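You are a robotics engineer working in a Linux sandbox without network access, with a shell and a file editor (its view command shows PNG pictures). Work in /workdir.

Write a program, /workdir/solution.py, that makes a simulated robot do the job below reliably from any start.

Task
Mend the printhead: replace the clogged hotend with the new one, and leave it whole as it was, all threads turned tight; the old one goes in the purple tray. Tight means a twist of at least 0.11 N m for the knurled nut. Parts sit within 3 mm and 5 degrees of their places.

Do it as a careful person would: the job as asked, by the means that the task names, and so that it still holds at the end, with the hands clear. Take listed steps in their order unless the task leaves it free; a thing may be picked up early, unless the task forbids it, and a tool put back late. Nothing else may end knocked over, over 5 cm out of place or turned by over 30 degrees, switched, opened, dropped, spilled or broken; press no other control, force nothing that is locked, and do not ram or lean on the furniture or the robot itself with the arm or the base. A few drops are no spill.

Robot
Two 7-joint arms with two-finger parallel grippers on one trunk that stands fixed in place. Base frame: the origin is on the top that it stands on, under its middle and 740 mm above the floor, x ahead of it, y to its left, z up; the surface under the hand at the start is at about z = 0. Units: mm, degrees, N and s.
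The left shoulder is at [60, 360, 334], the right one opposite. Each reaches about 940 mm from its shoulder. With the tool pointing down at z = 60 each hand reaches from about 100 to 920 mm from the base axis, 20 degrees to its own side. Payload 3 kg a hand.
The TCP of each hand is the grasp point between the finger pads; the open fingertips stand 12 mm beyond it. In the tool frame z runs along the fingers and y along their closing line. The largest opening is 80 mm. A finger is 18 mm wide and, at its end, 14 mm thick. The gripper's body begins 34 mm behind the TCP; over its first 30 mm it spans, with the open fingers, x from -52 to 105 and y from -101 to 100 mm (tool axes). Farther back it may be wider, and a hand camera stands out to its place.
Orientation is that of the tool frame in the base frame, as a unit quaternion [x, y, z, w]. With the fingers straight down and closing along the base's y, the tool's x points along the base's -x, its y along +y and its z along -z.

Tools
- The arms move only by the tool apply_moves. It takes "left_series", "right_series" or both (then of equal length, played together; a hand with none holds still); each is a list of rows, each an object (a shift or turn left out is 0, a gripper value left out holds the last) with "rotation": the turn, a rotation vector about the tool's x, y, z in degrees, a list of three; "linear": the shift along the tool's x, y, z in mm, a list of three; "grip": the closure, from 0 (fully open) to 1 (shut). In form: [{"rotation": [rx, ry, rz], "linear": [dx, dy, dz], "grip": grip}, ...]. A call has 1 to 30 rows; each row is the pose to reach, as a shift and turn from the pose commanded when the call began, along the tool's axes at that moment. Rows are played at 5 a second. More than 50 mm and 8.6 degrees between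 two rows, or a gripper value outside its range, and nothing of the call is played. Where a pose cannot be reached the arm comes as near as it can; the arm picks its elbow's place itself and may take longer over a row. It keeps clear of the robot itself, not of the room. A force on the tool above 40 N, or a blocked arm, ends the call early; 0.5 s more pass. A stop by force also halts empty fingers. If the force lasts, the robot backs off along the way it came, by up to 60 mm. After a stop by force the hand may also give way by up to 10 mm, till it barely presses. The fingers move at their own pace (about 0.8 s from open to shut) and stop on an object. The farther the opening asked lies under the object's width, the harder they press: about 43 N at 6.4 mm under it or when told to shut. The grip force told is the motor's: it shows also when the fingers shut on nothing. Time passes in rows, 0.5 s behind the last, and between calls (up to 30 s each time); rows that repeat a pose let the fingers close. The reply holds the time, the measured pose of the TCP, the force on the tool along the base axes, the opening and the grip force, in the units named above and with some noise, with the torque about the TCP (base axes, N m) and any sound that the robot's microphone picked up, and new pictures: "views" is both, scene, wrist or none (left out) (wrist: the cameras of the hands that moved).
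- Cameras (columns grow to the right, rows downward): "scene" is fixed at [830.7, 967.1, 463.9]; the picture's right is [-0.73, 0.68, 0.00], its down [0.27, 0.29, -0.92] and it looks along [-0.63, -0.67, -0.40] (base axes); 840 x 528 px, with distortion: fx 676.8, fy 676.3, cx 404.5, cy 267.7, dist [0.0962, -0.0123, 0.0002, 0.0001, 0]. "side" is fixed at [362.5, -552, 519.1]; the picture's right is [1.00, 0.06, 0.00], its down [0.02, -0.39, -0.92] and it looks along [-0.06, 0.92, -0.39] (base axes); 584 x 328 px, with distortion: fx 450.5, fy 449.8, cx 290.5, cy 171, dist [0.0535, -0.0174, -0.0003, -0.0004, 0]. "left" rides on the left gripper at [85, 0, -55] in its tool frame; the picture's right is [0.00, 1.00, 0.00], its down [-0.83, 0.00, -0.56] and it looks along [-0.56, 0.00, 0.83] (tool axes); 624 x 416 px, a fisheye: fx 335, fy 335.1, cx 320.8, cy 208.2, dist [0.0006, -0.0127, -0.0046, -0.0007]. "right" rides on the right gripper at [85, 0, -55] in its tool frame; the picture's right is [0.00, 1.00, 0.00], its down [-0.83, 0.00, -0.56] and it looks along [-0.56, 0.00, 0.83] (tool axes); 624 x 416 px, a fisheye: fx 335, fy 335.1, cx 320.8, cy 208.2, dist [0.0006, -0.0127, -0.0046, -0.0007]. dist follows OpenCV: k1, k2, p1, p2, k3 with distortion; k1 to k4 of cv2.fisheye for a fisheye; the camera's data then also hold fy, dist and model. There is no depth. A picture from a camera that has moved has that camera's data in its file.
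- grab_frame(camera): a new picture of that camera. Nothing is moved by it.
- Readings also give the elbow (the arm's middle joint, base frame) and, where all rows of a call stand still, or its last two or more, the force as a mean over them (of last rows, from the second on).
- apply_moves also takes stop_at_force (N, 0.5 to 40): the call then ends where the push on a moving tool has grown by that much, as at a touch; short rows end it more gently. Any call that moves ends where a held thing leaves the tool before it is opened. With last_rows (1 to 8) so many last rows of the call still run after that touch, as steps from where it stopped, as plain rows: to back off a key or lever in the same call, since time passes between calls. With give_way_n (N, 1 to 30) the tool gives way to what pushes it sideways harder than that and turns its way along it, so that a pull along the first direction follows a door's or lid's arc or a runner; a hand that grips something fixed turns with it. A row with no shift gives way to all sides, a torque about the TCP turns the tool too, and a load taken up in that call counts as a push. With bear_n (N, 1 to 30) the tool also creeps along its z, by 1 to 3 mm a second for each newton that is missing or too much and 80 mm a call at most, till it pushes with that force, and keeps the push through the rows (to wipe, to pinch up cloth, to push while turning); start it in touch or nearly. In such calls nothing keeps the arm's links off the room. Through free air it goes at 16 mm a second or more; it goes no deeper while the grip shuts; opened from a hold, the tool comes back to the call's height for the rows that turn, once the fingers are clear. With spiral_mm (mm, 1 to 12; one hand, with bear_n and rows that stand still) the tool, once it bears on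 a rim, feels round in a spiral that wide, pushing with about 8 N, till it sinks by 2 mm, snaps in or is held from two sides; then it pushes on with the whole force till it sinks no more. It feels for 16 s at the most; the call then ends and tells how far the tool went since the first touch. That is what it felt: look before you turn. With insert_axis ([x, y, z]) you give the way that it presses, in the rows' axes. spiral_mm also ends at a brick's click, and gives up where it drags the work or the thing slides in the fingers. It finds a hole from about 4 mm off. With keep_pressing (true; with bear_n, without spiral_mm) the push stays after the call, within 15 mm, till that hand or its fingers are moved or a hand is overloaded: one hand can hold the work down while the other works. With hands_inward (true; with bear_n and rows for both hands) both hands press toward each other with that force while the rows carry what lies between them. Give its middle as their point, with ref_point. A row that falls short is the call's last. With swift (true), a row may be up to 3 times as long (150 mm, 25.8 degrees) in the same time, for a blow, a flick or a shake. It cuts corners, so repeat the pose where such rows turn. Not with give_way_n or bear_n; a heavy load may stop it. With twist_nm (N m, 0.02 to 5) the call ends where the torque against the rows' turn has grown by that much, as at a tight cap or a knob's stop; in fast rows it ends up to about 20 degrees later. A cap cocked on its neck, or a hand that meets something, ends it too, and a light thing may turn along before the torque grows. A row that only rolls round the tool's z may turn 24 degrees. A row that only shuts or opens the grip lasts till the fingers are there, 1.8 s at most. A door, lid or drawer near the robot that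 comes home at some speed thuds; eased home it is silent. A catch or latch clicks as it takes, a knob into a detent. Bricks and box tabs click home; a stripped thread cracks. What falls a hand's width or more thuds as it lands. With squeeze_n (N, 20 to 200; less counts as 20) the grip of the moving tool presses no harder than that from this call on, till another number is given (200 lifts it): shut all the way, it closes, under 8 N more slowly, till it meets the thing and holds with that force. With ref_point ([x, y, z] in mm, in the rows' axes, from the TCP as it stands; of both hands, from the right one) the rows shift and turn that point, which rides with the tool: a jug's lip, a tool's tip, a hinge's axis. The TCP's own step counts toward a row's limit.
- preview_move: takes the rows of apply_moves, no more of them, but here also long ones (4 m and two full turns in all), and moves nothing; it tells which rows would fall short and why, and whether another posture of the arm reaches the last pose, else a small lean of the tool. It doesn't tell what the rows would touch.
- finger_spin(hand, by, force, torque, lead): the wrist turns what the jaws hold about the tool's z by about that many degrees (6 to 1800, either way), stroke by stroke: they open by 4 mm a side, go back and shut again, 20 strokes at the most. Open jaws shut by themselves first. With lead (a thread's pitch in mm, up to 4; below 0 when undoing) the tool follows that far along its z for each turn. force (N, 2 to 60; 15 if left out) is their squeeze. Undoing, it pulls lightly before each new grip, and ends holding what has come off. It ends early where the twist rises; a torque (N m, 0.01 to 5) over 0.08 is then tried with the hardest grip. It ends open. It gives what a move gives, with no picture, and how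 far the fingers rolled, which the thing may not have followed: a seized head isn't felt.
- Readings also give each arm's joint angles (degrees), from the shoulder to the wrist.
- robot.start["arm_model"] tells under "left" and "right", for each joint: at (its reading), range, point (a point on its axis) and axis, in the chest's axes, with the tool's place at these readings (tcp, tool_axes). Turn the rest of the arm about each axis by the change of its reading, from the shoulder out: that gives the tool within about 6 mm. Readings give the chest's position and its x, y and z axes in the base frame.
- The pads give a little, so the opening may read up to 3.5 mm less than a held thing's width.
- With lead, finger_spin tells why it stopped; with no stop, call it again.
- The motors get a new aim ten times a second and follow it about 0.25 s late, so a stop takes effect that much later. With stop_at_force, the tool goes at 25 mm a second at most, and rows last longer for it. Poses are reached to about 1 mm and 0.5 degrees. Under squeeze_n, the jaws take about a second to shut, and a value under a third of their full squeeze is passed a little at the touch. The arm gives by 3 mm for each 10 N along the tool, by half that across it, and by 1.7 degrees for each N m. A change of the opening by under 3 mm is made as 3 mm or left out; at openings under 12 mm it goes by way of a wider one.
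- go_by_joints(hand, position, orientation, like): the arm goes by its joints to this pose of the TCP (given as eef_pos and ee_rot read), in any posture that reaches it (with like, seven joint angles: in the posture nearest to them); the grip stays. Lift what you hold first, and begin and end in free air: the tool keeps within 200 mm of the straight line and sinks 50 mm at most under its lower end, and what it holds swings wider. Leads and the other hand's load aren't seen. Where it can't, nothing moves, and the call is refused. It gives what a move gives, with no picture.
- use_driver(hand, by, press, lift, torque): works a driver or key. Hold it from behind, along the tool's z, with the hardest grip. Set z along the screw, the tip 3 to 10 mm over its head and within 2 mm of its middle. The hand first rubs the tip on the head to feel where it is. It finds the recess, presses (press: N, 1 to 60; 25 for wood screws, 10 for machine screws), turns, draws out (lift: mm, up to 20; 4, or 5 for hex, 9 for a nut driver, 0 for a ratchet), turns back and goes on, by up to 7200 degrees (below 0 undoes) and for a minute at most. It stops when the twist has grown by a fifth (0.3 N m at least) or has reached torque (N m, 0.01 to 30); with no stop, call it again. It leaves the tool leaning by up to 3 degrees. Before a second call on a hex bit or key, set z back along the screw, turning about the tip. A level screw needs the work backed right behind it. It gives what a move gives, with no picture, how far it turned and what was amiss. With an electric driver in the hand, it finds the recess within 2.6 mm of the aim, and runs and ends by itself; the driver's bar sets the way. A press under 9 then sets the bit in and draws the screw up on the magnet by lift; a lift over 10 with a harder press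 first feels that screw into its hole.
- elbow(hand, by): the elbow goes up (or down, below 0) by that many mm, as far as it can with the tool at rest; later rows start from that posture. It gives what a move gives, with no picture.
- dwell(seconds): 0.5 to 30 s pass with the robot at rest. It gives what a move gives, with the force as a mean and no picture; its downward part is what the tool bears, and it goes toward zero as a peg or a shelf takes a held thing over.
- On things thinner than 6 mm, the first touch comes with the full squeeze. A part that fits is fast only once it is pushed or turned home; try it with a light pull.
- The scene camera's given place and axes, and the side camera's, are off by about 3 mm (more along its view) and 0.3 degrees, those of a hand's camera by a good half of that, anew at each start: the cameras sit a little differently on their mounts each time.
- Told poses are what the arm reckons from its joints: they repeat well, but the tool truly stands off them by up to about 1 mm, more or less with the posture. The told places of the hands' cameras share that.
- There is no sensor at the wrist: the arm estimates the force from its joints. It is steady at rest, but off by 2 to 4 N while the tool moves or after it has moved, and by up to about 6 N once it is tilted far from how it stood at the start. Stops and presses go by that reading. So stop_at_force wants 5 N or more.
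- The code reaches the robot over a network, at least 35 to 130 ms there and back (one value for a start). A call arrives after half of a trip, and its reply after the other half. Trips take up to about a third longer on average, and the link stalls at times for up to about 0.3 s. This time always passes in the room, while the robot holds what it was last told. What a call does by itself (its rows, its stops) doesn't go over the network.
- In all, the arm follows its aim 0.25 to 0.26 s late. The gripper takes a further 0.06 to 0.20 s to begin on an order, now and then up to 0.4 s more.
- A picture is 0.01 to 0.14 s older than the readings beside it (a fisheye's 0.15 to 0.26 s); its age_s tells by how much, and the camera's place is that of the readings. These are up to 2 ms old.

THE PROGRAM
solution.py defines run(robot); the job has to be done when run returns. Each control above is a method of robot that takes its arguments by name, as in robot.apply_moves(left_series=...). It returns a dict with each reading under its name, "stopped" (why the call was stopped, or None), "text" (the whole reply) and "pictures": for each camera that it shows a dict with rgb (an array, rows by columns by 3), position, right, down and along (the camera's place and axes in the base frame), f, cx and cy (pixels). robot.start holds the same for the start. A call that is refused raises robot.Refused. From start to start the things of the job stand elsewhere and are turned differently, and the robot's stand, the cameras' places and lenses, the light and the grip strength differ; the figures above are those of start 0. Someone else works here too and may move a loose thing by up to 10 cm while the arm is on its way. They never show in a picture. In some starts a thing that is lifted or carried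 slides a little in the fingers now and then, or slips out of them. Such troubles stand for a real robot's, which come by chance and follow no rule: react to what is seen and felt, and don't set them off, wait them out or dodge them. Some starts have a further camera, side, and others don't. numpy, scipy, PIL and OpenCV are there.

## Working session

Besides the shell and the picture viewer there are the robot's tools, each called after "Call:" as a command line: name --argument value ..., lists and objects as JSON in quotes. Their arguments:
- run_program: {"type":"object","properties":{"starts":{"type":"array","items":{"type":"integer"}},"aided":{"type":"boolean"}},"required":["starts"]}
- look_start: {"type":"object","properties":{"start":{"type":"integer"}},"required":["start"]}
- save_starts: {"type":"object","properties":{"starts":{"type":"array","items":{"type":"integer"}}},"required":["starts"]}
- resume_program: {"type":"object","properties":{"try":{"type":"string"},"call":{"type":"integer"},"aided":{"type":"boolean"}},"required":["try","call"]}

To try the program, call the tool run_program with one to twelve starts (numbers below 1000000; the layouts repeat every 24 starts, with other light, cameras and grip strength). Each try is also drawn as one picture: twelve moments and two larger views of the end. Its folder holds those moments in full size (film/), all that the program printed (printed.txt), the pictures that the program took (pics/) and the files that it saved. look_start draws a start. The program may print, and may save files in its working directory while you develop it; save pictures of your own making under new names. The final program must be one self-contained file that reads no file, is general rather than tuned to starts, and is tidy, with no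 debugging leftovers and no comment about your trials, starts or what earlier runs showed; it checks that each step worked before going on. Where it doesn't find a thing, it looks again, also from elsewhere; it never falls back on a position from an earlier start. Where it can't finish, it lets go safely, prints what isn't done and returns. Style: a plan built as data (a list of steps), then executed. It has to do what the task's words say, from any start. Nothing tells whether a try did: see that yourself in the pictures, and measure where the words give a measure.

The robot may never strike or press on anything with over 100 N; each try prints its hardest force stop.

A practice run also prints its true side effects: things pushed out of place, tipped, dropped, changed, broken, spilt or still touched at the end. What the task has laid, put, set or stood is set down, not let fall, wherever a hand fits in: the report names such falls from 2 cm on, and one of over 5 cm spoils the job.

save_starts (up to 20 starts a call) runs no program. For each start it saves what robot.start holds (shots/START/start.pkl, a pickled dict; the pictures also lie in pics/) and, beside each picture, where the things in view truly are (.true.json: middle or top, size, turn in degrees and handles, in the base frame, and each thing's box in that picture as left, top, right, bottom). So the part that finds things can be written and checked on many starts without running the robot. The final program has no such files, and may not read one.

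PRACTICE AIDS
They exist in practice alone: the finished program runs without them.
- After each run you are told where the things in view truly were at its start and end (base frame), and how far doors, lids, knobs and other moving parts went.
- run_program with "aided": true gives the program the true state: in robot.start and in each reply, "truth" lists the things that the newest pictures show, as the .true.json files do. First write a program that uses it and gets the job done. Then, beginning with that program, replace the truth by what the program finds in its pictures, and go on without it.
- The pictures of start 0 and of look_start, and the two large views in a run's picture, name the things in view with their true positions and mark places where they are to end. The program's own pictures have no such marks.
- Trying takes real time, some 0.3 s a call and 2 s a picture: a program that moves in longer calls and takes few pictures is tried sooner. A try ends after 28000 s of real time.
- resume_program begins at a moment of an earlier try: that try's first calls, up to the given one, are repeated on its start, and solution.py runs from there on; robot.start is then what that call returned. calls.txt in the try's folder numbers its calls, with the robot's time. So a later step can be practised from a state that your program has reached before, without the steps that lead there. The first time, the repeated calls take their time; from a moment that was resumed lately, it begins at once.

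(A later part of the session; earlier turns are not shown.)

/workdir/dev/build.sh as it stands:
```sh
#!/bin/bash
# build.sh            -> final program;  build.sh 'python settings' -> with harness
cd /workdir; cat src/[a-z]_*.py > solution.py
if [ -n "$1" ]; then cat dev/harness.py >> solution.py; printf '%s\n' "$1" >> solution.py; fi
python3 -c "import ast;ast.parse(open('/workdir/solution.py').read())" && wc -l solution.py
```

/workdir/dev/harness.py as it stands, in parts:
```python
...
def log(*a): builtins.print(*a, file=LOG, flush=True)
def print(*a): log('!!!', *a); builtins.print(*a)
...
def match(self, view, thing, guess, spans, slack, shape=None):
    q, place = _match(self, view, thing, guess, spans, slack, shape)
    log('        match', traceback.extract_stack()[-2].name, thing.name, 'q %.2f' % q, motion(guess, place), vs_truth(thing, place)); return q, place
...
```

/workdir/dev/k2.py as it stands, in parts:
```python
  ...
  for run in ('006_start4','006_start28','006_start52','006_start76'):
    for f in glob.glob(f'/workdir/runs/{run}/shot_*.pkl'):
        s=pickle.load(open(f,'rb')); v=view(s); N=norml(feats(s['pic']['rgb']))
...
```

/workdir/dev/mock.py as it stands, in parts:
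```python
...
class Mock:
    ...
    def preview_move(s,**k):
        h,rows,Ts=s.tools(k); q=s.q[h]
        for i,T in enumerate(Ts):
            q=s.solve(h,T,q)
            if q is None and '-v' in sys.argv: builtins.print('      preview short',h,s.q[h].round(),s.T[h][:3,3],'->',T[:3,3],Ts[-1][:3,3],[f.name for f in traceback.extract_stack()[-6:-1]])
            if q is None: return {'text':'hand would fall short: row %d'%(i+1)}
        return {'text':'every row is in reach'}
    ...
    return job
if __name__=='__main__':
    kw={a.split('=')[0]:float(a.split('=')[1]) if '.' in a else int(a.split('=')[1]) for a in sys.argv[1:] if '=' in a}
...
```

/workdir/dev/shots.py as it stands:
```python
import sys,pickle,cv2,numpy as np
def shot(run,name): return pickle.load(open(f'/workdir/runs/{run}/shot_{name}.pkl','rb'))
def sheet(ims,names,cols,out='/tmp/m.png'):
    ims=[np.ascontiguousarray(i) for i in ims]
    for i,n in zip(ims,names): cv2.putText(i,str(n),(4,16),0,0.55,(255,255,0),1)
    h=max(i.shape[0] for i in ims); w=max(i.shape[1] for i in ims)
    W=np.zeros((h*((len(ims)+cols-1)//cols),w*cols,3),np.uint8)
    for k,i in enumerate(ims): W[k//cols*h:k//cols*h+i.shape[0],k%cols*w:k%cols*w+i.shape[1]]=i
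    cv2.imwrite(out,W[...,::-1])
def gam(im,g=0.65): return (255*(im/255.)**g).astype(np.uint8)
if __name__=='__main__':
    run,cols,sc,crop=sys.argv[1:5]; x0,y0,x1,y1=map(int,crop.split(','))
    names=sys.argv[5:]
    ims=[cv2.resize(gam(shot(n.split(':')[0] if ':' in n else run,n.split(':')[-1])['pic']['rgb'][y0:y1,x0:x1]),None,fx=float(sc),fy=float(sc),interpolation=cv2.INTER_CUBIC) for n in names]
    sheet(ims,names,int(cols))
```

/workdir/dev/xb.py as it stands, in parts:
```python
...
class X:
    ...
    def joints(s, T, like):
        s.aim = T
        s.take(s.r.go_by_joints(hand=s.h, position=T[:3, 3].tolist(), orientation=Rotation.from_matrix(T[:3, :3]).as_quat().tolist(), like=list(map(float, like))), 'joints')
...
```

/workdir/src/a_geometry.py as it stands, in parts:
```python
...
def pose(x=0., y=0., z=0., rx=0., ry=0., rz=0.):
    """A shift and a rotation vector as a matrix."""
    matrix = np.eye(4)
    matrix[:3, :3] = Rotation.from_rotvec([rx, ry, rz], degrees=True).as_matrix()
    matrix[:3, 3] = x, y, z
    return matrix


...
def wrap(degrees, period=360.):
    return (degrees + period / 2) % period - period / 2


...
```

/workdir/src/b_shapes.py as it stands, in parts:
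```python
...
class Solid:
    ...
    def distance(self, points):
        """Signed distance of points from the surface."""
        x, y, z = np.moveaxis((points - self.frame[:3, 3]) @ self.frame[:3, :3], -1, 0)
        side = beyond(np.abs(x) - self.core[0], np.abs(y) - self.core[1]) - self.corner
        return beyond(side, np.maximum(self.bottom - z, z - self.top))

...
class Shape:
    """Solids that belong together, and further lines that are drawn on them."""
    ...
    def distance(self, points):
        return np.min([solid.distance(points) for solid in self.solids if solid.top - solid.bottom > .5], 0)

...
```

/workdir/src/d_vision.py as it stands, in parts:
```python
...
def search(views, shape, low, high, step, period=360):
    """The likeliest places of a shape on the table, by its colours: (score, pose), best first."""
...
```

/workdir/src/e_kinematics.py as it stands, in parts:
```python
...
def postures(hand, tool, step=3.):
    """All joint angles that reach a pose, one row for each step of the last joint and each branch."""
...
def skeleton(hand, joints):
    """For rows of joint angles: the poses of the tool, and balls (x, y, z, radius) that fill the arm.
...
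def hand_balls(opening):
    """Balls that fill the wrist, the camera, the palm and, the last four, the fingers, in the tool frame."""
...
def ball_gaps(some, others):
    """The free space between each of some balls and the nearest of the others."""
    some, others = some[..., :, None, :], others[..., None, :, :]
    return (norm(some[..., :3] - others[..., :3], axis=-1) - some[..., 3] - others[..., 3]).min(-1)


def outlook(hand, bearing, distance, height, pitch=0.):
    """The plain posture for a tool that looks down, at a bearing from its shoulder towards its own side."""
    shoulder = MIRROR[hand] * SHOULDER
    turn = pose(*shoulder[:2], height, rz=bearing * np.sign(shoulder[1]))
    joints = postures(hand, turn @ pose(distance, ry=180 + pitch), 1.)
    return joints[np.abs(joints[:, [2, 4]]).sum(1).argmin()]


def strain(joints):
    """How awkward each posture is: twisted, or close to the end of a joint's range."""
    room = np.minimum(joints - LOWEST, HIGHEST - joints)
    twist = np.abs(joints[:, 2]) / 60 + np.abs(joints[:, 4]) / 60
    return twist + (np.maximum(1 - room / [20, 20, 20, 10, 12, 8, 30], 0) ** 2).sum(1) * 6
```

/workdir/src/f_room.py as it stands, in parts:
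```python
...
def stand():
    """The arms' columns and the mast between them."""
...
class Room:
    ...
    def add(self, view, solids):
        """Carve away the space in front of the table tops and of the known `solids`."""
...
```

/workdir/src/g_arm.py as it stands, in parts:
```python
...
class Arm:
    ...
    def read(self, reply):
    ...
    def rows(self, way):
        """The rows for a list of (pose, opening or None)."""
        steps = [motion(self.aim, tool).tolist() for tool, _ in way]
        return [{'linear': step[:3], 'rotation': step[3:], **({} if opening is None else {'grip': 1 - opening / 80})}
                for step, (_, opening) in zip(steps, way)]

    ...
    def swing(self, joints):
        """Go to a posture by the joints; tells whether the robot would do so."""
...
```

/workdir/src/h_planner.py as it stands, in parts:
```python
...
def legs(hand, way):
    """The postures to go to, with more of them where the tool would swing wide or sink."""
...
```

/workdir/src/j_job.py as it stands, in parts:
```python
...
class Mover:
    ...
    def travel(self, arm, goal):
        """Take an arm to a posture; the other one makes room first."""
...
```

Call:
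run_program --starts '[120,122,124,127,132,137,139,140]' --aided true

```text
start 120: the program ran to its end; ended at 185 s after 133 calls; force stops 0; side effects: none; picture: runs/015_start120/film.png
truly, at the start (base frame, mm): head carriage middle [350.0, 514.0, 51.0], turned -69.0 degrees; new hotend middle [226.0, 354.0, 11.0], turned 117.0 degrees; neck clamp middle [346.0, 513.0, 52.0], turned -69.0 degrees; cooling duct middle [300.0, 495.0, 52.0], turned -69.0 degrees; fan shroud middle [327.0, 505.0, 64.0], turned -69.0 degrees; head fan middle [327.0, 505.0, 76.0], turned -69.0 degrees; fan grille middle [327.0, 505.0, 88.0], turned -69.0 degrees; knurled nut middle [339.0, 531.0, 98.0], turned -69.0 degrees; knurled nut middle [316.0, 480.0, 98.0], turned -69.0 degrees; clogged hotend middle [324.0, 504.0, 45.0], turned -69.0 degrees; purple tray top [81.0, 166.0, 4.0], turned -138.0 degrees; leaflet middle [522.0, 178.0, 133.0], turned -151.0 degrees; leaflet middle [793.0, -121.0, 133.0], turned 45.0 degrees; sun gear middle [293.0, -18.0, 19.0], turned -140.0 degrees
truly, at the end (base frame, mm): head carriage middle [350.0, 514.0, 51.0], turned -69.0 degrees; new hotend middle [226.0, 354.0, 11.0], turned 117.0 degrees; neck clamp middle [346.0, 513.0, 52.0], turned -69.0 degrees; cooling duct middle [300.0, 495.0, 52.0], turned -69.0 degrees; fan shroud middle [327.0, 505.0, 64.0], turned -69.0 degrees; head fan middle [327.0, 505.0, 76.0], turned -69.0 degrees; fan grille middle [327.0, 505.0, 88.0], turned -69.0 degrees; knurled nut middle [339.0, 531.0, 98.0], turned -69.0 degrees; knurled nut middle [316.0, 480.0, 98.0], turned -69.0 degrees; clogged hotend middle [324.0, 504.0, 45.0], turned -69.0 degrees; purple tray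 top [81.0, 166.0, 4.0], turned -138.0 degrees; leaflet middle [-164.0, -657.0, 133.0], turned -135.0 degrees
Trying to measure the head: the left arm finds no way
Trying to measure the head: the left arm finds no way
Trying to measure the head: the left arm finds no way
Trying to measure the head: the left arm finds no way
Trying to measure the head: the left arm finds no way
the right arm finds no way
finished, real 374 s, clock 185

start 122: the program crashed; ended at 92 s after 54 calls; force stops 0; side effects: none; picture: runs/015_start122/film.png
truly, at the start (base frame, mm): head carriage middle [242.0, 286.0, 51.0], turned -143.0 degrees; new hotend middle [48.0, 182.0, 11.0], turned -16.0 degrees; neck clamp middle [240.0, 289.0, 52.0], turned -143.0 degrees; cooling duct middle [210.0, 328.0, 52.0], turned -143.0 degrees; fan shroud middle [228.0, 305.0, 64.0], turned -143.0 degrees; head fan middle [228.0, 305.0, 76.0], turned -143.0 degrees; fan grille middle [228.0, 305.0, 88.0], turned -143.0 degrees; knurled nut middle [256.0, 301.0, 98.0], turned -143.0 degrees; knurled nut middle [200.0, 309.0, 98.0], turned -143.0 degrees; clogged hotend middle [226.0, 308.0, 45.0], turned -143.0 degrees; purple tray top [190.0, 25.0, 4.0], turned -93.0 degrees; leaflet middle [508.0, 417.0, 133.0], turned -101.0 degrees; sun gear middle [470.0, 45.0, 19.0], turned -94.0 degrees
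truly, at the end (base frame, mm): head carriage middle [242.0, 286.0, 51.0], turned -143.0 degrees; new hotend middle [48.0, 182.0, 11.0], turned -16.0 degrees; neck clamp middle [240.0, 289.0, 52.0], turned -143.0 degrees; cooling duct middle [210.0, 328.0, 52.0], turned -143.0 degrees; fan shroud middle [228.0, 305.0, 64.0], turned -143.0 degrees; head fan middle [228.0, 305.0, 76.0], turned -143.0 degrees; fan grille middle [228.0, 305.0, 88.0], turned -143.0 degrees; knurled nut middle [256.0, 301.0, 98.0], turned -143.0 degrees; knurled nut middle [200.0, 309.0, 98.0], turned -143.0 degrees; clogged hotend middle [226.0, 308.0, 45.0], turned -143.0 degrees; purple tray top [190.0, 25.0, 4.0], turned -93.0 degrees; leaflet middle [508.0, 417.0, 133.0], turned -101.0 degrees; purple tray middle [190.0, 25.0, 14.0], turned -93.0 degrees; sun gear middle [470.0, 45.0, 19.0], turned -94.0 degrees
Traceback (most recent call last):
  File "solution.py", line 1694, in run
    if EXTRA: EXTRA(job)
              ~~~~~^^^^^
  File "solution.py", line 1700, in EXTRA
    nut = job.things["front nut"]; tool = job.over(nut); job.straddle(job.worker, nut, tool); log("range", job.roll_range())
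                                          ~~~~~~~~^^^^^
  File "solution.py", line 1356, in over
    self.approach(self.worker, thing, thing.place @ grasp)
    ~~~~~~~~~~~~~^^^^^^^^^^^^^^^^^^^^^^^^^^^^^^^^^^^^^^^^^
  File "solution.py", line 1142, in approach
    self.travel(arm, reach.joints)
    ~~~~~~~~~~~^^^^^^^^^^^^^^^^^^^
  File "solution.py", line 1124, in travel
    raise Trouble(f'the {arm.hand} arm finds no way')
<run_path>.Trouble: the right arm finds no way

start 124: the program ran to its end; ended at 106 s after 71 calls; force stops 0; side effects: none; picture: runs/015_start124/film.png
truly, at the start (base frame, mm): head carriage middle [551.0, -374.0, 51.0], turned 118.0 degrees; new hotend middle [669.0, -227.0, 11.0], turned -63.0 degrees; neck clamp middle [555.0, -372.0, 52.0], turned 118.0 degrees; cooling duct middle [598.0, -349.0, 52.0], turned 118.0 degrees; fan shroud middle [572.0, -363.0, 64.0], turned 118.0 degrees; head fan middle [572.0, -363.0, 76.0], turned 118.0 degrees; fan grille middle [572.0, -363.0, 88.0], turned 118.0 degrees; knurled nut middle [564.0, -390.0, 98.0], turned 118.0 degrees; knurled nut middle [581.0, -336.0, 98.0], turned 118.0 degrees; clogged hotend middle [576.0, -361.0, 45.0], turned 118.0 degrees; purple tray top [378.0, -81.0, 4.0], turned 132.0 degrees; leaflet middle [360.0, -526.0, 133.0], turned 142.0 degrees; purple tray middle [378.0, -81.0, 14.0], turned 132.0 degrees; sun gear middle [195.0, -293.0, 19.0], turned 131.0 degrees
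truly, at the end (base frame, mm): head carriage middle [551.0, -374.0, 51.0], turned 118.0 degrees; new hotend middle [669.0, -227.0, 11.0], turned -63.0 degrees; neck clamp middle [555.0, -372.0, 52.0], turned 118.0 degrees; cooling duct middle [598.0, -349.0, 52.0], turned 118.0 degrees; fan shroud middle [572.0, -363.0, 64.0], turned 118.0 degrees; head fan middle [572.0, -363.0, 76.0], turned 118.0 degrees; fan grille middle [572.0, -363.0, 88.0], turned 118.0 degrees; knurled nut middle [564.0, -390.0, 98.0], turned 118.0 degrees; knurled nut middle [581.0, -336.0, 98.0], turned 118.0 degrees; clogged hotend middle [576.0, -361.0, 45.0], turned 118.0 degrees; purple tray top [378.0, -81.0, 4.0], turned 132.0 degrees
finished, real 221 s, clock 106

start 127: the program crashed; ended at 95 s after 55 calls; force stops 0; side effects: none; picture: runs/015_start127/film.png
truly, at the start (base frame, mm): head carriage middle [377.0, 428.0, 51.0], turned -149.0 degrees; new hotend middle [181.0, 377.0, 11.0], turned 46.0 degrees; neck clamp middle [375.0, 431.0, 52.0], turned -149.0 degrees; cooling duct middle [350.0, 474.0, 52.0], turned -149.0 degrees; fan shroud middle [365.0, 449.0, 64.0], turned -149.0 degrees; head fan middle [365.0, 449.0, 76.0], turned -149.0 degrees; fan grille middle [365.0, 449.0, 88.0], turned -149.0 degrees; knurled nut middle [392.0, 442.0, 98.0], turned -149.0 degrees; knurled nut middle [337.0, 456.0, 98.0], turned -149.0 degrees; clogged hotend middle [363.0, 452.0, 45.0], turned -149.0 degrees; leaflet middle [528.0, 164.0, 133.0], turned -142.0 degrees; leaflet middle [793.0, -121.0, 133.0], turned 45.0 degrees; sun gear middle [293.0, -18.0, 19.0], turned -140.0 degrees
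truly, at the end (base frame, mm): head carriage middle [377.0, 428.0, 51.0], turned -149.0 degrees; new hotend middle [181.0, 377.0, 11.0], turned 46.0 degrees; neck clamp middle [375.0, 431.0, 52.0], turned -149.0 degrees; cooling duct middle [350.0, 474.0, 52.0], turned -149.0 degrees; fan shroud middle [365.0, 449.0, 64.0], turned -149.0 degrees; head fan middle [365.0, 449.0, 76.0], turned -149.0 degrees; fan grille middle [365.0, 449.0, 88.0], turned -149.0 degrees; knurled nut middle [392.0, 442.0, 98.0], turned -149.0 degrees; knurled nut middle [337.0, 456.0, 98.0], turned -149.0 degrees; clogged hotend middle [363.0, 452.0, 45.0], turned -149.0 degrees; purple tray top [81.0, 166.0, 4.0], turned -138.0 degrees; leaflet middle [528.0, 164.0, 133.0], turned -142.0 degrees; leaflet middle [-164.0, -657.0, 133.0], turned -135.0 degrees
Traceback (most recent call last):
  File "solution.py", line 1694, in run
    if EXTRA: EXTRA(job)
              ~~~~~^^^^^
  File "solution.py", line 1700, in EXTRA
    nut = job.things["front nut"]; tool = job.over(nut); job.straddle(job.worker, nut, tool); log("range", job.roll_range())
                                          ~~~~~~~~^^^^^
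  File "solution.py", line 1356, in over
    self.approach(self.worker, thing, thing.place @ grasp)
    ~~~~~~~~~~~~~^^^^^^^^^^^^^^^^^^^^^^^^^^^^^^^^^^^^^^^^^
  File "solution.py", line 1142, in approach
    self.travel(arm, reach.joints)
    ~~~~~~~~~~~^^^^^^^^^^^^^^^^^^^
  File "solution.py", line 1124, in travel
    raise Trouble(f'the {arm.hand} arm finds no way')
<run_path>.Trouble: the left arm finds no way

start 132: the program ran to its end; ended at 535 s after 285 calls; force stops 0; side effects: none; picture: runs/015_start132/film.png
truly, at the start (base frame, mm): head carriage middle [327.0, 393.0, 51.0], turned -106.0 degrees; new hotend middle [177.0, 436.0, 11.0], turned -57.0 degrees; neck clamp middle [323.0, 394.0, 52.0], turned -106.0 degrees; cooling duct middle [276.0, 407.0, 52.0], turned -106.0 degrees; fan shroud middle [304.0, 399.0, 64.0], turned -106.0 degrees; head fan middle [304.0, 399.0, 76.0], turned -106.0 degrees; fan grille middle [304.0, 399.0, 88.0], turned -106.0 degrees; knurled nut middle [328.0, 413.0, 98.0], turned -106.0 degrees; knurled nut middle [279.0, 386.0, 98.0], turned -106.0 degrees; clogged hotend middle [300.0, 400.0, 45.0], turned -106.0 degrees; purple tray top [81.0, 166.0, 4.0], turned -138.0 degrees; leaflet middle [540.0, 217.0, 133.0], turned -143.0 degrees; leaflet middle [793.0, -121.0, 133.0], turned 45.0 degrees; sun gear middle [293.0, -18.0, 19.0], turned -140.0 degrees
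truly, at the end (base frame, mm): head carriage middle [327.0, 393.0, 51.0], turned -106.0 degrees; new hotend middle [177.0, 436.0, 11.0], turned -57.0 degrees; neck clamp middle [323.0, 394.0, 52.0], turned -106.0 degrees; cooling duct middle [276.0, 407.0, 52.0], turned -106.0 degrees; fan shroud middle [304.0, 399.0, 64.0], turned -106.0 degrees; head fan middle [304.0, 399.0, 76.0], turned -106.0 degrees; fan grille middle [304.0, 399.0, 88.0], turned -106.0 degrees; knurled nut middle [328.0, 413.0, 98.0], turned -106.0 degrees; knurled nut middle [279.0, 386.0, 98.0], turned -106.0 degrees; clogged hotend middle [300.0, 400.0, 45.0], turned -106.0 degrees; purple tray top [81.0, 166.0, 4.0], turned -138.0 degrees; leaflet middle [540.0, 217.0, 133.0], turned -143.0 degrees
Trying to measure the head: the right arm finds no way
Trying to measure the head: the right arm finds no way
Trying to measure the head: the right arm finds no way
Trying to measure the head: the right arm finds no way
Trying to measure the head: the right arm finds no way
Trying to measure the head: the right arm finds no way
FAILED at 1 measure the head

start 137: the program ran to its end; ended at 130 s after 89 calls; force stops 0; side effects: none; picture: runs/015_start137/film.png
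truly, at the start (base frame, mm): head carriage middle [262.0, 189.0, 51.0], turned -64.0 degrees; new hotend middle [86.0, 205.0, 11.0], turned 101.0 degrees; neck clamp middle [259.0, 187.0, 52.0], turned -64.0 degrees; cooling duct middle [215.0, 166.0, 52.0], turned -64.0 degrees; fan shroud middle [241.0, 179.0, 64.0], turned -64.0 degrees; head fan middle [241.0, 179.0, 76.0], turned -64.0 degrees; fan grille middle [241.0, 179.0, 88.0], turned -64.0 degrees; knurled nut middle [250.0, 205.0, 98.0], turned -64.0 degrees; knurled nut middle [231.0, 152.0, 98.0], turned -64.0 degrees; clogged hotend middle [238.0, 177.0, 45.0], turned -64.0 degrees; purple tray top [190.0, -75.0, 4.0], turned -93.0 degrees; sun gear middle [470.0, -55.0, 19.0], turned -94.0 degrees; leaflet middle [514.0, 303.0, 133.0], turned -83.0 degrees; purple tray middle [190.0, -75.0, 14.0], turned -93.0 degrees
truly, at the end (base frame, mm): head carriage middle [262.0, 189.0, 51.0], turned -64.0 degrees; new hotend middle [86.0, 205.0, 11.0], turned 101.0 degrees; neck clamp middle [259.0, 187.0, 52.0], turned -64.0 degrees; cooling duct middle [215.0, 166.0, 52.0], turned -64.0 degrees; fan shroud middle [241.0, 179.0, 64.0], turned -64.0 degrees; head fan middle [241.0, 179.0, 76.0], turned -64.0 degrees; fan grille middle [241.0, 179.0, 88.0], turned -64.0 degrees; knurled nut middle [250.0, 205.0, 98.0], turned -64.0 degrees; knurled nut middle [231.0, 152.0, 98.0], turned -64.0 degrees; clogged hotend middle [238.0, 177.0, 45.0], turned -64.0 degrees; purple tray top [190.0, -75.0, 4.0], turned -93.0 degrees
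the right arm finds no way
the right arm finds no way
the right arm finds no way
finished, real 261 s, clock 130

start 139: the program ran to its end; ended at 176 s after 106 calls; force stops 0; side effects: none; picture: runs/015_start139/film.png
truly, at the start (base frame, mm): head carriage middle [321.0, 479.0, 51.0], turned -99.0 degrees; new hotend middle [166.0, 289.0, 11.0], turned -72.0 degrees; neck clamp middle [317.0, 480.0, 52.0], turned -99.0 degrees; cooling duct middle [269.0, 487.0, 52.0], turned -99.0 degrees; fan shroud middle [297.0, 483.0, 64.0], turned -99.0 degrees; head fan middle [297.0, 483.0, 76.0], turned -99.0 degrees; fan grille middle [297.0, 483.0, 88.0], turned -99.0 degrees; knurled nut middle [320.0, 500.0, 98.0], turned -99.0 degrees; knurled nut middle [275.0, 466.0, 98.0], turned -99.0 degrees; clogged hotend middle [294.0, 484.0, 45.0], turned -99.0 degrees; purple tray top [81.0, 166.0, 4.0], turned -138.0 degrees; leaflet middle [504.0, 187.0, 133.0], turned -117.0 degrees; leaflet middle [793.0, -121.0, 133.0], turned 45.0 degrees; sun gear middle [293.0, -18.0, 19.0], turned -140.0 degrees
truly, at the end (base frame, mm): head carriage middle [321.0, 479.0, 51.0], turned -99.0 degrees; new hotend middle [166.0, 289.0, 11.0], turned -72.0 degrees; neck clamp middle [317.0, 480.0, 52.0], turned -99.0 degrees; cooling duct middle [269.0, 487.0, 52.0], turned -99.0 degrees; fan shroud middle [297.0, 483.0, 64.0], turned -99.0 degrees; head fan middle [297.0, 483.0, 76.0], turned -99.0 degrees; fan grille middle [297.0, 483.0, 88.0], turned -99.0 degrees; knurled nut middle [320.0, 500.0, 98.0], turned -99.0 degrees; knurled nut middle [275.0, 466.0, 98.0], turned -99.0 degrees; clogged hotend middle [294.0, 484.0, 45.0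], turned -99.0 degrees; purple tray top [81.0, 166.0, 4.0], turned -138.0 degrees; leaflet middle [-164.0, -657.0, 133.0], turned -135.0 degrees
the right arm finds no way
the right arm finds no way
the right arm finds no way
finished, real 356 s, clock 176

start 140: the program ran to its end; ended at 146 s after 89 calls; force stops 0; side effects: none; picture: runs/015_start140/film.png
truly, at the start (base frame, mm): head carriage middle [178.0, -92.0, 51.0], turned 163.0 degrees; new hotend middle [263.0, 321.0, 11.0], turned 56.0 degrees; neck clamp middle [179.0, -88.0, 52.0], turned 163.0 degrees; cooling duct middle [194.0, -41.0, 52.0], turned 163.0 degrees; fan shroud middle [185.0, -69.0, 64.0], turned 163.0 degrees; head fan middle [185.0, -69.0, 76.0], turned 163.0 degrees; fan grille middle [185.0, -69.0, 88.0], turned 163.0 degrees; knurled nut middle [198.0, -94.0, 98.0], turned 163.0 degrees; knurled nut middle [172.0, -44.0, 98.0], turned 163.0 degrees; clogged hotend middle [186.0, -65.0, 45.0], turned 163.0 degrees; purple tray top [147.0, 180.0, 4.0], turned 115.0 degrees
truly, at the end (base frame, mm): head carriage middle [178.0, -92.0, 51.0], turned 163.0 degrees; new hotend middle [263.0, 321.0, 11.0], turned 56.0 degrees; cooling duct middle [194.0, -41.0, 52.0], turned 163.0 degrees; fan shroud middle [185.0, -69.0, 64.0], turned 163.0 degrees; head fan middle [185.0, -69.0, 76.0], turned 163.0 degrees; fan grille middle [185.0, -69.0, 88.0], turned 163.0 degrees; knurled nut middle [198.0, -94.0, 98.0], turned 163.0 degrees; knurled nut middle [172.0, -44.0, 98.0], turned 163.0 degrees; clogged hotend middle [186.0, -65.0, 45.0], turned 163.0 degrees; purple tray top [147.0, 180.0, 4.0], turned 115.0 degrees
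finished, real 285 s, clock 146
```

```bash
cd /workdir/runs; cat 015_start*/log.txt | grep REFUSED | sed 's/.*\] //' | sed 's/[-0-9.]\+/N/g' | sort | uniq -c; cut -c1-230 015_start122/log.txt | grep -v pic | head -90
```

```text
     77 it found no way there; nothing moved
==== step 0 find the things after call 0 clock 0.0 real 0
  2   1.8  0+ 3s r rise<travel<travel [556.9  51.4 419.8] n4 e[ 0.4 -0.5  0.2] F [0 0 0] w 80.0 0.2 [36 16  4 85 -1 80 40]
  3   4.6  0+ 5s r swing<travel<travel [ 666.7 -413.8  444.4] e[0.3 1.2 0.3] F [-1  1  1] w 80.0 0.1 [-7  9  2 91 -1 81 30]
  4   6.7  0+ 4s r swing<travel<travel [ 426.3 -796.5  464.2] e[ 0.  1. -0.] dq[ 12.   0. -12.   0.   0.   0.  -0.] F [0 1 2] w 80.0 0.0 [-40   2 -10  97   0  82  20]
  5   9.8  0+ 6s r swing<travel<travel [  13.4 -888.8  479.9] e[-0.3 -0.1  0.3] dq[ 5.  0. -5. -0. -1.  0.  1.] F [1 1 1] w 80.0 0.0 [-91  -6  -4 103  -1  82  11]
  6  11.9  0+ 4s r swing<travel<travel [-315.2 -674.2  490.4] e[0.2 0.8 0.4] dq[ 4. -0. -4. -0. -1.  0.  1.] F [ 0 -1  2] w 80.0 0.1 [-136  -13   -4  109   -1   84    1]
  8  13.1  0+ 3s l rise<travel<survey [396.7 556.9 420.6] n3 e[ 0.2 -0.6 -0.6] F [-2  1  0] w 80.0 0.1 [-30 -31   0 136   0  75 -30]
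  9  15.2  0+ 3s l swing<travel<survey [391.6 692.4 429.7] e[-0.7  0.1 -0.3] dq[ 6. -0. -6.  0.  1. -0. -1.] F [ 1 -2  2] w 80.0 0.1 [-39   8  -6  93   1 115  -1]
 10  15.9  0+ 1s l grip<look<survey [391.7 692.1 429.6] n1 e[0.3 0.3 0.7] F [ 1 -2  2] w 80.0 0.0 [-39   8  -6  93   1 115  -1]
 12  18.2  0+ 4s l swing<travel<survey [619.8 359.3 429.8] e[-0.2 -0.7 -0.2] F [ 0 -2  0] w 80.0 0.0 [  0  18   0  77   0 110   0]
 13  19.0  0+ 2s l grip<look<survey [619.7 359.5 429.7] n1 e[ 0.1 -0.5  0.4] F [ 0 -2  0] w 80.0 0.0 [  0  18   0  77   0 109   0]
 15  21.4  0+ 4s l swing<travel<survey [348.9  15.3 430. ] e[-0.4  0.  -0. ] F [ 1 -1  1] w 80.0 0.1 [ 47   8   3  93   0 119   0]
 16  22.2  0+ 1s l grip<look<survey [349.   15.4 429.9] n1 e[ 0.1 -0.1  0.2] F [ 1 -1  1] w 80.0 0.1 [ 47   8   3  93   0 119   0]
 18  24.6  0+ 3s l swing<travel<travel [520.4 340.3 438.8] e[0.1 0.5 0.4] dq[ 8. -0. -8. -0.  0. -0. -0.] F [-1 -2  2] w 80.0 0.0 [  8   2  -6  97   0 110   0]
 19  27.7  0+ 5s l swing<travel<travel [394.8 692.1 450.9] e[ 0.9 -1.3 -0.4] dq[ 5.  0. -4.  0. -0. -0.  0.] F [-2 -1  2] w 80.0 0.0 [-42  -3  -3 102   0 101   0]
 20  29.7  0+ 3s l swing<travel<travel [ 39.2 840.  468.5] e[-0.1 -1.5 -0.1] dq[ 5. -0. -4.  0. -0. -0.  1.] F [-1 -1  2] w 80.0 0.0 [-88  -8  -4 106   0  92   1]
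 21  32.5  0+ 4s l swing<travel<travel [-314.6  675.3  489.5] e[ 0.8  0.3 -0.5] dq[ 5.  0. -4. -0. -1.  0.  1.] F [1 0 1] w 80.0 0.1 [-135  -13   -4  109   -1   84    1]
 22  35.0  0+ 3s r swing<travel<survey [ 127.3 -863.   461.1] e[ 0.7 -0.4 -0.5] dq[-8.  0.  8. -0.  0.  0. -0.] F [-1  0  1] w 80.0 0.1 [-89  -1   6  99   0  95   0]
 23  38.3  0+ 5s r swing<travel<survey [ 530.7 -580.4  430.3] e[-0.6 -0.6  0.3] F [0 0 2] w 80.0 0.0 [-28  10   3  89   0 106   0]
 24  39.9  0+ 2s r grip<look<survey [ 531.6 -579.5  430.4] n1 e[ 0.   0.4 -0.4] F [-1  0  2] w 80.0 0.1 [-27  10   3  89   0 106   0]
 26  41.9  0+ 3s r swing<travel<survey [ 657.9 -198.1  429.8] e[-1.   1.4 -0.2] F [1 0 2] w 80.0 0.0 [ 14  36   2  50  -1 120   0]
 27  42.8  0+ 2s r grip<look<survey [ 659.5 -199.5  430. ] n1 e[-0.6 -0.1 -0.3] F [0 1 2] w 80.0 0.1 [ 14  36   2  49  -1 120   0]
 29  45.1  0+ 3s r swing<travel<survey [317.8   8.6 429.7] e[-0.3 -0.  -0.3] F [1 0 2] w 80.0 0.1 [ 53   7   2  94   0 119   0]
 30  45.9  0+ 1s r grip<look<survey [318.4   8.8 429.8] n1 e[-0.4 -0.1 -0. ] F [1 0 2] w 80.0 0.1 [ 53   8   2  93   0 119   0]
        sightings carriage [([230.0, 304.0], -150)]
        sightings tray [([188.0, 28.0], 90)]
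        sightings new hotend [([48.0, 184.0], -10)]
==== step 1 measure the head after call 31 clock 45.9 real 101
 32  56.6 13+11s r swing<travel<calibrate [229.6 304.2 154.8] e[-0.4  0.2 -0.2] F [ 1 -1  2] w 80.0 0.0 [ 73  35   3  94  -2  50 -43]
 33  57.8  0+ 2s r grip<look<calibrate [229.8 304.2 155. ] n1 e[-0.3  0.1  0. ] F [ 1 -1  2] w 60.0 0.1 [ 73  35   3  94  -2  50 -43]
        match trial carriage q 0.66 [ 0.84 -1.81  1.04  0.    0.    6.99] true d[ 0.8 -0. ] dz 1.0 dyaw -0.0 tilt 0
        sightings carriage []
 35  61.4  1+ 4s r swing<travel<calibrate [497.  333.4 639.9] e[-0.6  0.7  0.2] F [1 1 3] w 60.0 0.2 [ 54  27   5  62  -6  33 -38]
 36  65.6  0+ 5s r swing<travel<calibrate [228.7 305.2 155.8] e[0.3 0.1 0.8] F [0 2 1] w 60.0 0.0 [72 35  5 94 -4 50 71]
 37  66.4  0+ 2s r grip<look<calibrate [228.6 305.2 155.5] n1 e[-0.2  0.  -0.5] F [0 2 1] w 60.0 0.0 [72 35  5 94 -4 50 71]
        match trial carriage q 0.75 [ 0.97 -0.05  0.79  0.    0.    0.1 ] true d[ 0.  -0.5] dz 0.8 dyaw 0.1 tilt 0
 39  70.5  1+ 5s r swing<travel<calibrate [202.2  67.1 450.5] e[0.3 0.1 0.5] F [0 1 1] w 60.0 0.0 [ 70 -20   2 122   0  77 -34]
 40  73.7  0+ 5s r swing<travel<calibrate [226.9 304.9 154.7] e[-0.7  0.3 -0.3] dq[-3.  0.  3. -0. -3.  1.  1.] F [1 2 4] w 60.0 0.0 [  69   36    8   94   -6   51 -138]
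 41  74.5  0+ 2s r grip<look<calibrate [227.2 304.7 155.1] n1 e[-0.2 -0.3 -0.1] F [1 2 4] w 60.0 0.0 [  69   36    8   94   -6   51 -138]
        match trial carriage q 0.80 [-0.36 -0.93  0.73  0.    0.    0.04] true d[-0.2  0.4] dz 0.7 dyaw 0.1 tilt 0
 43  77.5  1+ 4s r swing<travel<calibrate [379.4 -43.2 450.4] e[ 0.1 -0.3  0.4] F [0 1 2] w 60.0 0.0 [  45  -20    0  123    0   77 -184]
 44  80.0  0+ 5s r swing<travel<calibrate [226.6 305.4 154.5] e[-0.7 -0.2 -0.5] F [1 0 2] w 60.0 0.0 [  45   42   38   93  -31   55 -184]
 45  80.8  0+ 2s r grip<look<calibrate [227.  305.3 154.9] n1 e[-0.2 -0.3  0.1] F [0 0 2] w 60.0 0.1 [  45   42   38   93  -31   55 -184]
        match trial carriage q 0.74 [ 0.33  0.25  0.79  0.    0.   -0.08] true d[-0.4  0. ] dz 0.8 dyaw 0.0 tilt 0
        calibrated right [ 0.3  -0.61  0.78 -0.13  0.09  0.07] table 0.14 true d[ 0.1 -0.1] dz 0.1 dyaw -0.0 tilt 0
 47  84.8  1+ 7s r swing<travel<approach [379.8 -43.1 450.1] e[ 0.5 -0.2  0.1] F [1 2 1] w 60.0 0.0 [  44  -20    1  123    0   77 -184]
   REFUSED swing<travel<approach [  79.   35.   -0.   95.    0.   50. -109.] it found no way there; nothing moved
 48  87.5  0+ 5s r swing<travel<approach [184.7 237.  691.1] e[-0.5  0.1  0.4] dq[-4. -0.  3. -0.  1.  0. -0.] F [2 1 1] w 60.0 0.0 [  75  -10    3   95    1   50 -109]
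 49  89.0  0+ 4s r swing<travel<approach [301.5 225.  273.9] e[ 0.3 -0.2 -0.3] F [1 1 3] w 60.0 0.0 [  70   18   -2  104    1   59 -133]
   REFUSED swing<travel<approach [  79.   35.   -0.   95.    0.   50. -109.] it found no way there; nothing moved
 50  90.5  0+ 2s r swing<travel<approach [223.9 314.6 319.5] e[-0.3  0.1 -0. ] F [ 1 -1  0] w 60.0 0.1 [  76   20    0   96    0   52 -113]
 51  91.6  0+ 2s r swing<travel<approach [226.  293.8 184.5] e[0.1 0.3 0.6] dq[-3. -0.  3.  0. -2. -0.  1.] F [0 2 3] w 60.0 0.0 [  74   31    2   97   -2   52 -113]
   REFUSED swing<travel<approach [  79.   35.   -0.   95.    0.   50. -109.] it found no way there; nothing moved
```

```bash
cd /workdir/dev; cat > g1.py <<'E'
from lib import *
import re
ST=stand(); mast=Shape(ST.solids[:3]); cols={'left':Shape(ST.solids[6:]),'right':Shape(ST.solids[3:6])}
OTH={'left':'right','right':'left'}
def cats(h,Q,w,qo):
    t,b=skeleton(h,Q); hb=hand_balls(w); hs=np.tile(hb,(len(Q),1,1)); hs[...,:3]=hb[:,:3]@t[:,:3,:3].swapaxes(1,2)+t[:,None,:3,3]
    ob=skeleton(OTH[h],qo[None])[1][0]; f=lambda S,B:(S.distance(B[...,:3])-B[...,3]).min()
    a=b[:,3:]
    return np.array([f(mast,hs),f(mast,a),f(cols[OTH[h]],hs),f(cols[OTH[h]],a),ball_gaps(hs,ob).min(),ball_gaps(a,ob).min(),f(cols[h],hs),f(cols[h],a),ball_gaps(np.concatenate([hs,b[:,-2:]],1),b[:,:3]).min()])
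def events(run):
    q={'left':None,'right':None}; w={'left':80,'right':80}; last='left'
    L=open(run+'/log.txt').read().split('\n')
    for i,l in enumerate(L):
        m=re.match(r'\s*(\d+) +[\d.]+ +\d+\+ ?\d+s ([lr]) (\S+) .* w ([\d.]+) [\d.]+ \[([-\d ]+)\]',l)
        if m:
            h={'l':'left','r':'right'}[m[2]]; new=np.array(m[5].split(),float)
            if q[h] is not None and q[OTH[h]] is not None: yield ('swing' if m[3].startswith('swing') else 'rows'),h,q[h],new,w[h],q[OTH[h]]
            q[h]=new; w[h]=float(m[4]); last=h
        elif 'REFUSED' in l:
            new=np.array(re.search(r'\[(.*?)\]',l)[1].split(),float)
            h=min(q,key=lambda h:-np.abs(q[h]-outlook(h,140,490,490)).max()) if np.abs(q[last]-outlook(last,140,490,490)).max()>15 else OTH[last]
            yield 'REF',h,q[h],new,w[h],q[OTH[h]]
if __name__=='__main__':
  print('mastH mastA ocolH ocolA othH othA colH colA own')
  for run in sorted(sum([glob.glob('/workdir/runs/'+a) for a in sys.argv[1:]],[])):
    seen=set(); ok=[]
    for k,h,a,b,w,qo in events(run):
        c=cats(h,np.linspace(a,b,30),w,qo); e=cats(h,b[None],w,qo); key=(k,tuple(b))
        if k=='REF' and key not in seen: print(run[-3:],k,h[0],b.astype(int),skeleton(h,b[None])[0][0,:3,3].round(),'end',np.minimum(e,99).round().astype(int),'path',np.minimum(c,99).round().astype(int))
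        seen.add(key)
        if k=='swing': ok.append(np.r_[e,c])
    print(run[-3:],'accepted min',np.min(ok,0).round().astype(int))
E
python3 g1.py '015*'
```

```text
mastH mastA ocolH ocolA othH othA colH colA own
120 REF l [ 34 -66 -79 166 -74  70 -49] [326. 511. 156.] end [99 99 99 99 99 99 99 99 36] path [99 99 99 99 99 99 99 99 36]
120 REF l [  34  -66  -79  166  -74   70 -139] [326. 511. 156.] end [99 99 99 99 99 99 99 99 36] path [99 99 99 99 99 99 99 99 36]
120 REF l [  34  -88  -79  166  -74   70 -139] [373. 480. 219.] end [99 99 99 99 99 99 99 99 36] path [99 99 99 99 99 99 99 99 36]
120 REF l [  34  -66  -79  166  -74   70 -109] [326. 511. 156.] end [99 99 99 99 99 99 99 99 36] path [99 99 99 99 99 99 99 99 36]
120 REF l [  34  -66  -79  166  -74   70 -169] [326. 511. 156.] end [99 99 99 99 99 99 99 99 36] path [99 99 99 99 99 99 99 99 36]
120 REF l [  34  -76  -79  166  -74   70 -169] [350. 495. 182.] end [99 99 99 99 99 99 99 99 36] path [99 99 99 99 99 99 99 99 36]
120 REF l [ 34 -66 -79 166 -74  70 -79] [326. 511. 156.] end [99 99 99 99 99 99 99 99 36] path [99 99 99 99 99 99 99 99 36]
120 REF l [  34  -82  -78  165  -73   66 -118] [377. 491. 217.] end [99 99 99 99 99 99 99 99 42] path [99 99 99 99 99 99 99 99 42]
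120 REF l [  34  -74  -78  165  -73   66 -122] [362. 501. 192.] end [99 99 99 99 99 99 99 99 42] path [99 99 99 99 99 99 99 99 42]
120 REF r [  59   31   20   81  -17   58 -112] [272. 356. 325.] end [99 99 99 99 51 25 99 99 99] path [99 99 99 99 51 25 99 99 99]
120 REF r [  62   45   20   80  -17   58 -114] [226. 350. 158.] end [99 99 50 33 19 39 99 99 99] path [99 99 50 33 19 38 99 99 99]
120 accepted min [222 123  63  54  43  51 145  90  34 222  86  53  52  31  47 129  90  34]
122 REF r [  79   35    0   95    0   50 -109] [191. 311. 155.] end [99 99 25 29 15 24 99 99 99] path [99 99 25 29 15 24 99 99 99]
122 accepted min [156 143  13  51  31  32 341 196 313 156 143  13  51  15  23 266 196 258]
124 accepted min [304 248 293 380 222 248 334 199 294 304 248 293 380 222 248 334 198 294]
127 REF l [  43  -73  -80  168  -77   76 -179] [336. 456. 154.] end [99 99 99 99 99 99 99 89 24] path [99 99 99 99 99 99 99 89 24]
127 REF l [  44  -82  -80  167  -75   73 -179] [367. 430. 186.] end [99 99 99 99 99 99 99 95 30] path [99 99 99 99 99 99 99 95 30]
127 accepted min [304 119 293 380 222 248 153 105  44 304  90 293 380 222 248 148 105  44]
132 REF r [ 75  41  -7  45   6  72 -94] [312. 405. 471.] end [99 99 99 99 99 58 99 99 99] path [99 99 99 99 99 58 99 99 99]
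132 REF r [ 75  63  -7  45   6  72 -94] [310. 398. 159.] end [99 99 99 63 87 33 99 99 99] path [99 99 99 63 87 33 99 99 99]
132 REF r [  75   41   -7   45    6   72 -124] [312. 405. 471.] end [99 99 99 99 99 58 99 99 99] path [99 99 99 99 99 58 99 99 99]
132 REF r [  75   63   -7   45    6   72 -124] [310. 398. 159.] end [99 99 99 63 87 33 99 99 99] path [99 99 99 63 87 33 99 99 99]
132 REF r [ 75  41  -6  45   6  72 -64] [304. 408. 470.] end [99 99 99 99 70 53 99 99 99] path [99 99 99 99 70 53 99 99 99]
132 REF r [ 75  63  -6  45   6  72 -64] [302. 401. 159.] end [99 99 99 58 82 28 99 99 99] path [99 99 99 58 82 28 99 99 99]
132 REF r [  75   41   -6   45    6   72 -154] [304. 408. 470.] end [99 99 99 99 99 53 99 99 99] path [99 99 99 99 99 53 99 99 99]
132 REF r [  75   63   -6   45    6   72 -154] [302. 401. 159.] end [99 99 99 58 82 28 99 99 99] path [99 99 99 58 82 28 99 99 99]
132 REF r [ 75  41  -7  45   6  72 -34] [312. 405. 471.] end [99 99 99 99 63 58 99 99 99] path [99 99 99 99 63 58 99 99 99]
132 REF r [ 75  63  -7  45   6  72 -34] [310. 398. 159.] end [99 99 88 63 75 33 99 99 99] path [99 99 88 63 75 33 99 99 99]
132 REF r [ 75  58  -7  45   6  72 -34] [314. 410. 229.] end [99 99 90 89 45 37 99 99 99] path [99 99 90 89 45 37 99 99 99]
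132 REF r [75 41 -7 45  6 72 -4] [312. 405. 471.] end [99 99 99 99 78 58 99 99 99] path [99 99 99 99 78 58 99 99 99]
132 REF r [75 63 -7 45  6 72 -4] [310. 398. 159.] end [99 99 98 63 74 33 99 99 99] path [99 99 98 63 74 33 99 99 99]
132 REF r [71 57  1 46  1 70 -2] [314. 415. 236.] end [99 99 99 98 45 42 99 99 99] path [99 99 99 98 45 42 99 99 99]
132 accepted min [301 141 123 131  76  63  79 132  61 301 141 123 131  75  61  79 132  61]
137 REF r [ 49  18  36 131   2  26  31] [ 90. 202. 159.] end [93 65 36 99 28 99 99 99 99] path [86 65 36 99 28 99 99 99 99]
137 REF r [ 92  17  -5 125   2  38  36] [ 90. 200. 154.] end [96 60 26 99 23 80 99 99 99] path [96 60 25 99 23 80 99 99 99]
137 REF r [ 86  15   1 130  24  28  16] [ 81. 203. 157.] end [91 55 36 99 27 90 99 99 99] path [58 39 36 99 27 90 99 99 99]
137 REF r [ 89  18  -1 128  12  28  25] [ 76. 209. 140.] end [92 49 33 99 37 85 99 99 99] path [58 39 33 99 28 85 99 99 99]
137 accepted min [ 44  39  38 135  28  86 320 198 283  44  39  38 134  28  86 213 198 210]
139 REF r [  62   37   17   93    9   60 -119] [171. 292. 156.] end [99 99 25 56 47 45 99 99 99] path [99 99 25 56 10 26 99 99 99]
139 REF r [  84   35  -11   92   27   65 -129] [182. 290. 172.] end [99 99 43 57 44 28 99 99 99] path [99 99 41 57 23 28 99 99 99]
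139 REF r [  96   39  -25   91   37   67 -134] [172. 295. 156.] end [99 80 26 35 48 23 99 99 99] path [99 80 26 35 32 21 99 99 99]
139 REF r [  38   47   47   93  -16   61 -104] [173. 290. 155.] end [99 99 27 81 51 71 99 99 99] path [99 99 27 77 45 50 99 99 99]
139 accepted min [115 113  36  62  23  31  83 161  54 115 113  29  62  18  27  83 161  54]
140 accepted min [ 50  79  95  56  67  60 277 177 171  50  79  86  51  59  57 267 177 171]
```

```bash
cd /workdir; cat > dev/x1.py <<'E'
STOP = 0
def EXTRA(job):
    R = job.robot.r; L, A = job.arms; OUT = open('probe.txt', 'w'); part = int(os.getcwd().split('start')[-1]) // 24 % 4
    def out(*a): builtins.print(*a, file=OUT, flush=True)
    job.travel(L, L.rest); job.travel(A, A.rest)
    def plain(arm, T, near=None):
        Q = postures(arm.hand, T, 2.)
        if not len(Q): return None
        return Q[(strain(Q) if near is None else np.abs(Q - near).max(1)).argmin()]
    def probe(arm, tag, tool_at, r0, r1, like=None):
        q0 = plain(arm, tool_at(r0, 155), like)
        if q0 is None: return out(tag, 'no start')
        try:
            for q in legs(arm.hand, [arm.joints, q0]):
                if not arm.swing(q): return out(tag, 'start refused', q.round())
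        except Trouble as e: return out(tag, 'trouble', e)
        res = []
        for z in (155, 106, 60, 21):
            rs = np.linspace(r0, r1, 27); tools = [tool_at(r0, z)] + [tool_at(r, z) for r in rs[1:]]
            text = R.preview_move(**{arm.hand + '_series': arm.rows([(t, None) for t in tools])})['text']
            m = re.search(r'fall short\D*(\d+)[^(]*\(([^)]*)\)', text)
            res.append((z, round(rs[max(int(m[1]) - 2, 0)]), m[2][:70]) if m else (z, 'all'))
        got = None
        for r in np.arange(r1, r0, 8):
            q = plain(arm, tool_at(r, 155), q0)
            if q is None or np.abs(q - q0).max() > 60: continue
            try:
                if arm.swing(q): got = r, arm.joints.round().tolist(); break
            except Trouble as e: got = r, str(e); break
            pickle.dump((tag, arm.hand, q, 0), open('data.pkl', 'ab'))
        if got: pickle.dump((tag, arm.hand, arm.joints, 1), open('data.pkl', 'ab'))
        out(tag, 'joints', got, 'rows', res)
        try: arm.swing(q0)
        except Trouble: pass
    def maker(b, turn, lean=0): return lambda r, z: pose(60, 360, z, rz=b) @ pose(r, rz=turn) @ pose(ry=180 + lean)
    if part < 2:
        job.travel(A, outlook('right', -60, 560, 400))
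        for b in ((-80, -50), (-25, 0))[part]:
            for turn in (180, 135, 90, 45, 0, -45, -90, -135): probe(A, (b, turn), maker(b, turn), 280, 90)
    else:
        job.travel(L, outlook('left', 20, 480, 400))
        for turn in (180, 135, 90, 45, 0, -45, -90, -135):
            if part == 2: probe(L, ('normal', turn), maker(20, turn), 400, 220)
        if part == 3:
            L.swing(np.array([-20, 0, 0, 90, 0, 60, -20.])); L.swing(np.array([-40, 0, 20, 100, 150, -10, -20.]))
            for turn in (180, 135, 90, 45, 0, -45, -90, -135): probe(L, ('flip', turn), maker(20, turn), 262, 130, np.array([-95, 14, 72, 148, 153, -29, -45 + wrap(turn - 135)]))
E
dev/build.sh "$(cat dev/x1.py)"
```

```text
1742 solution.py
```

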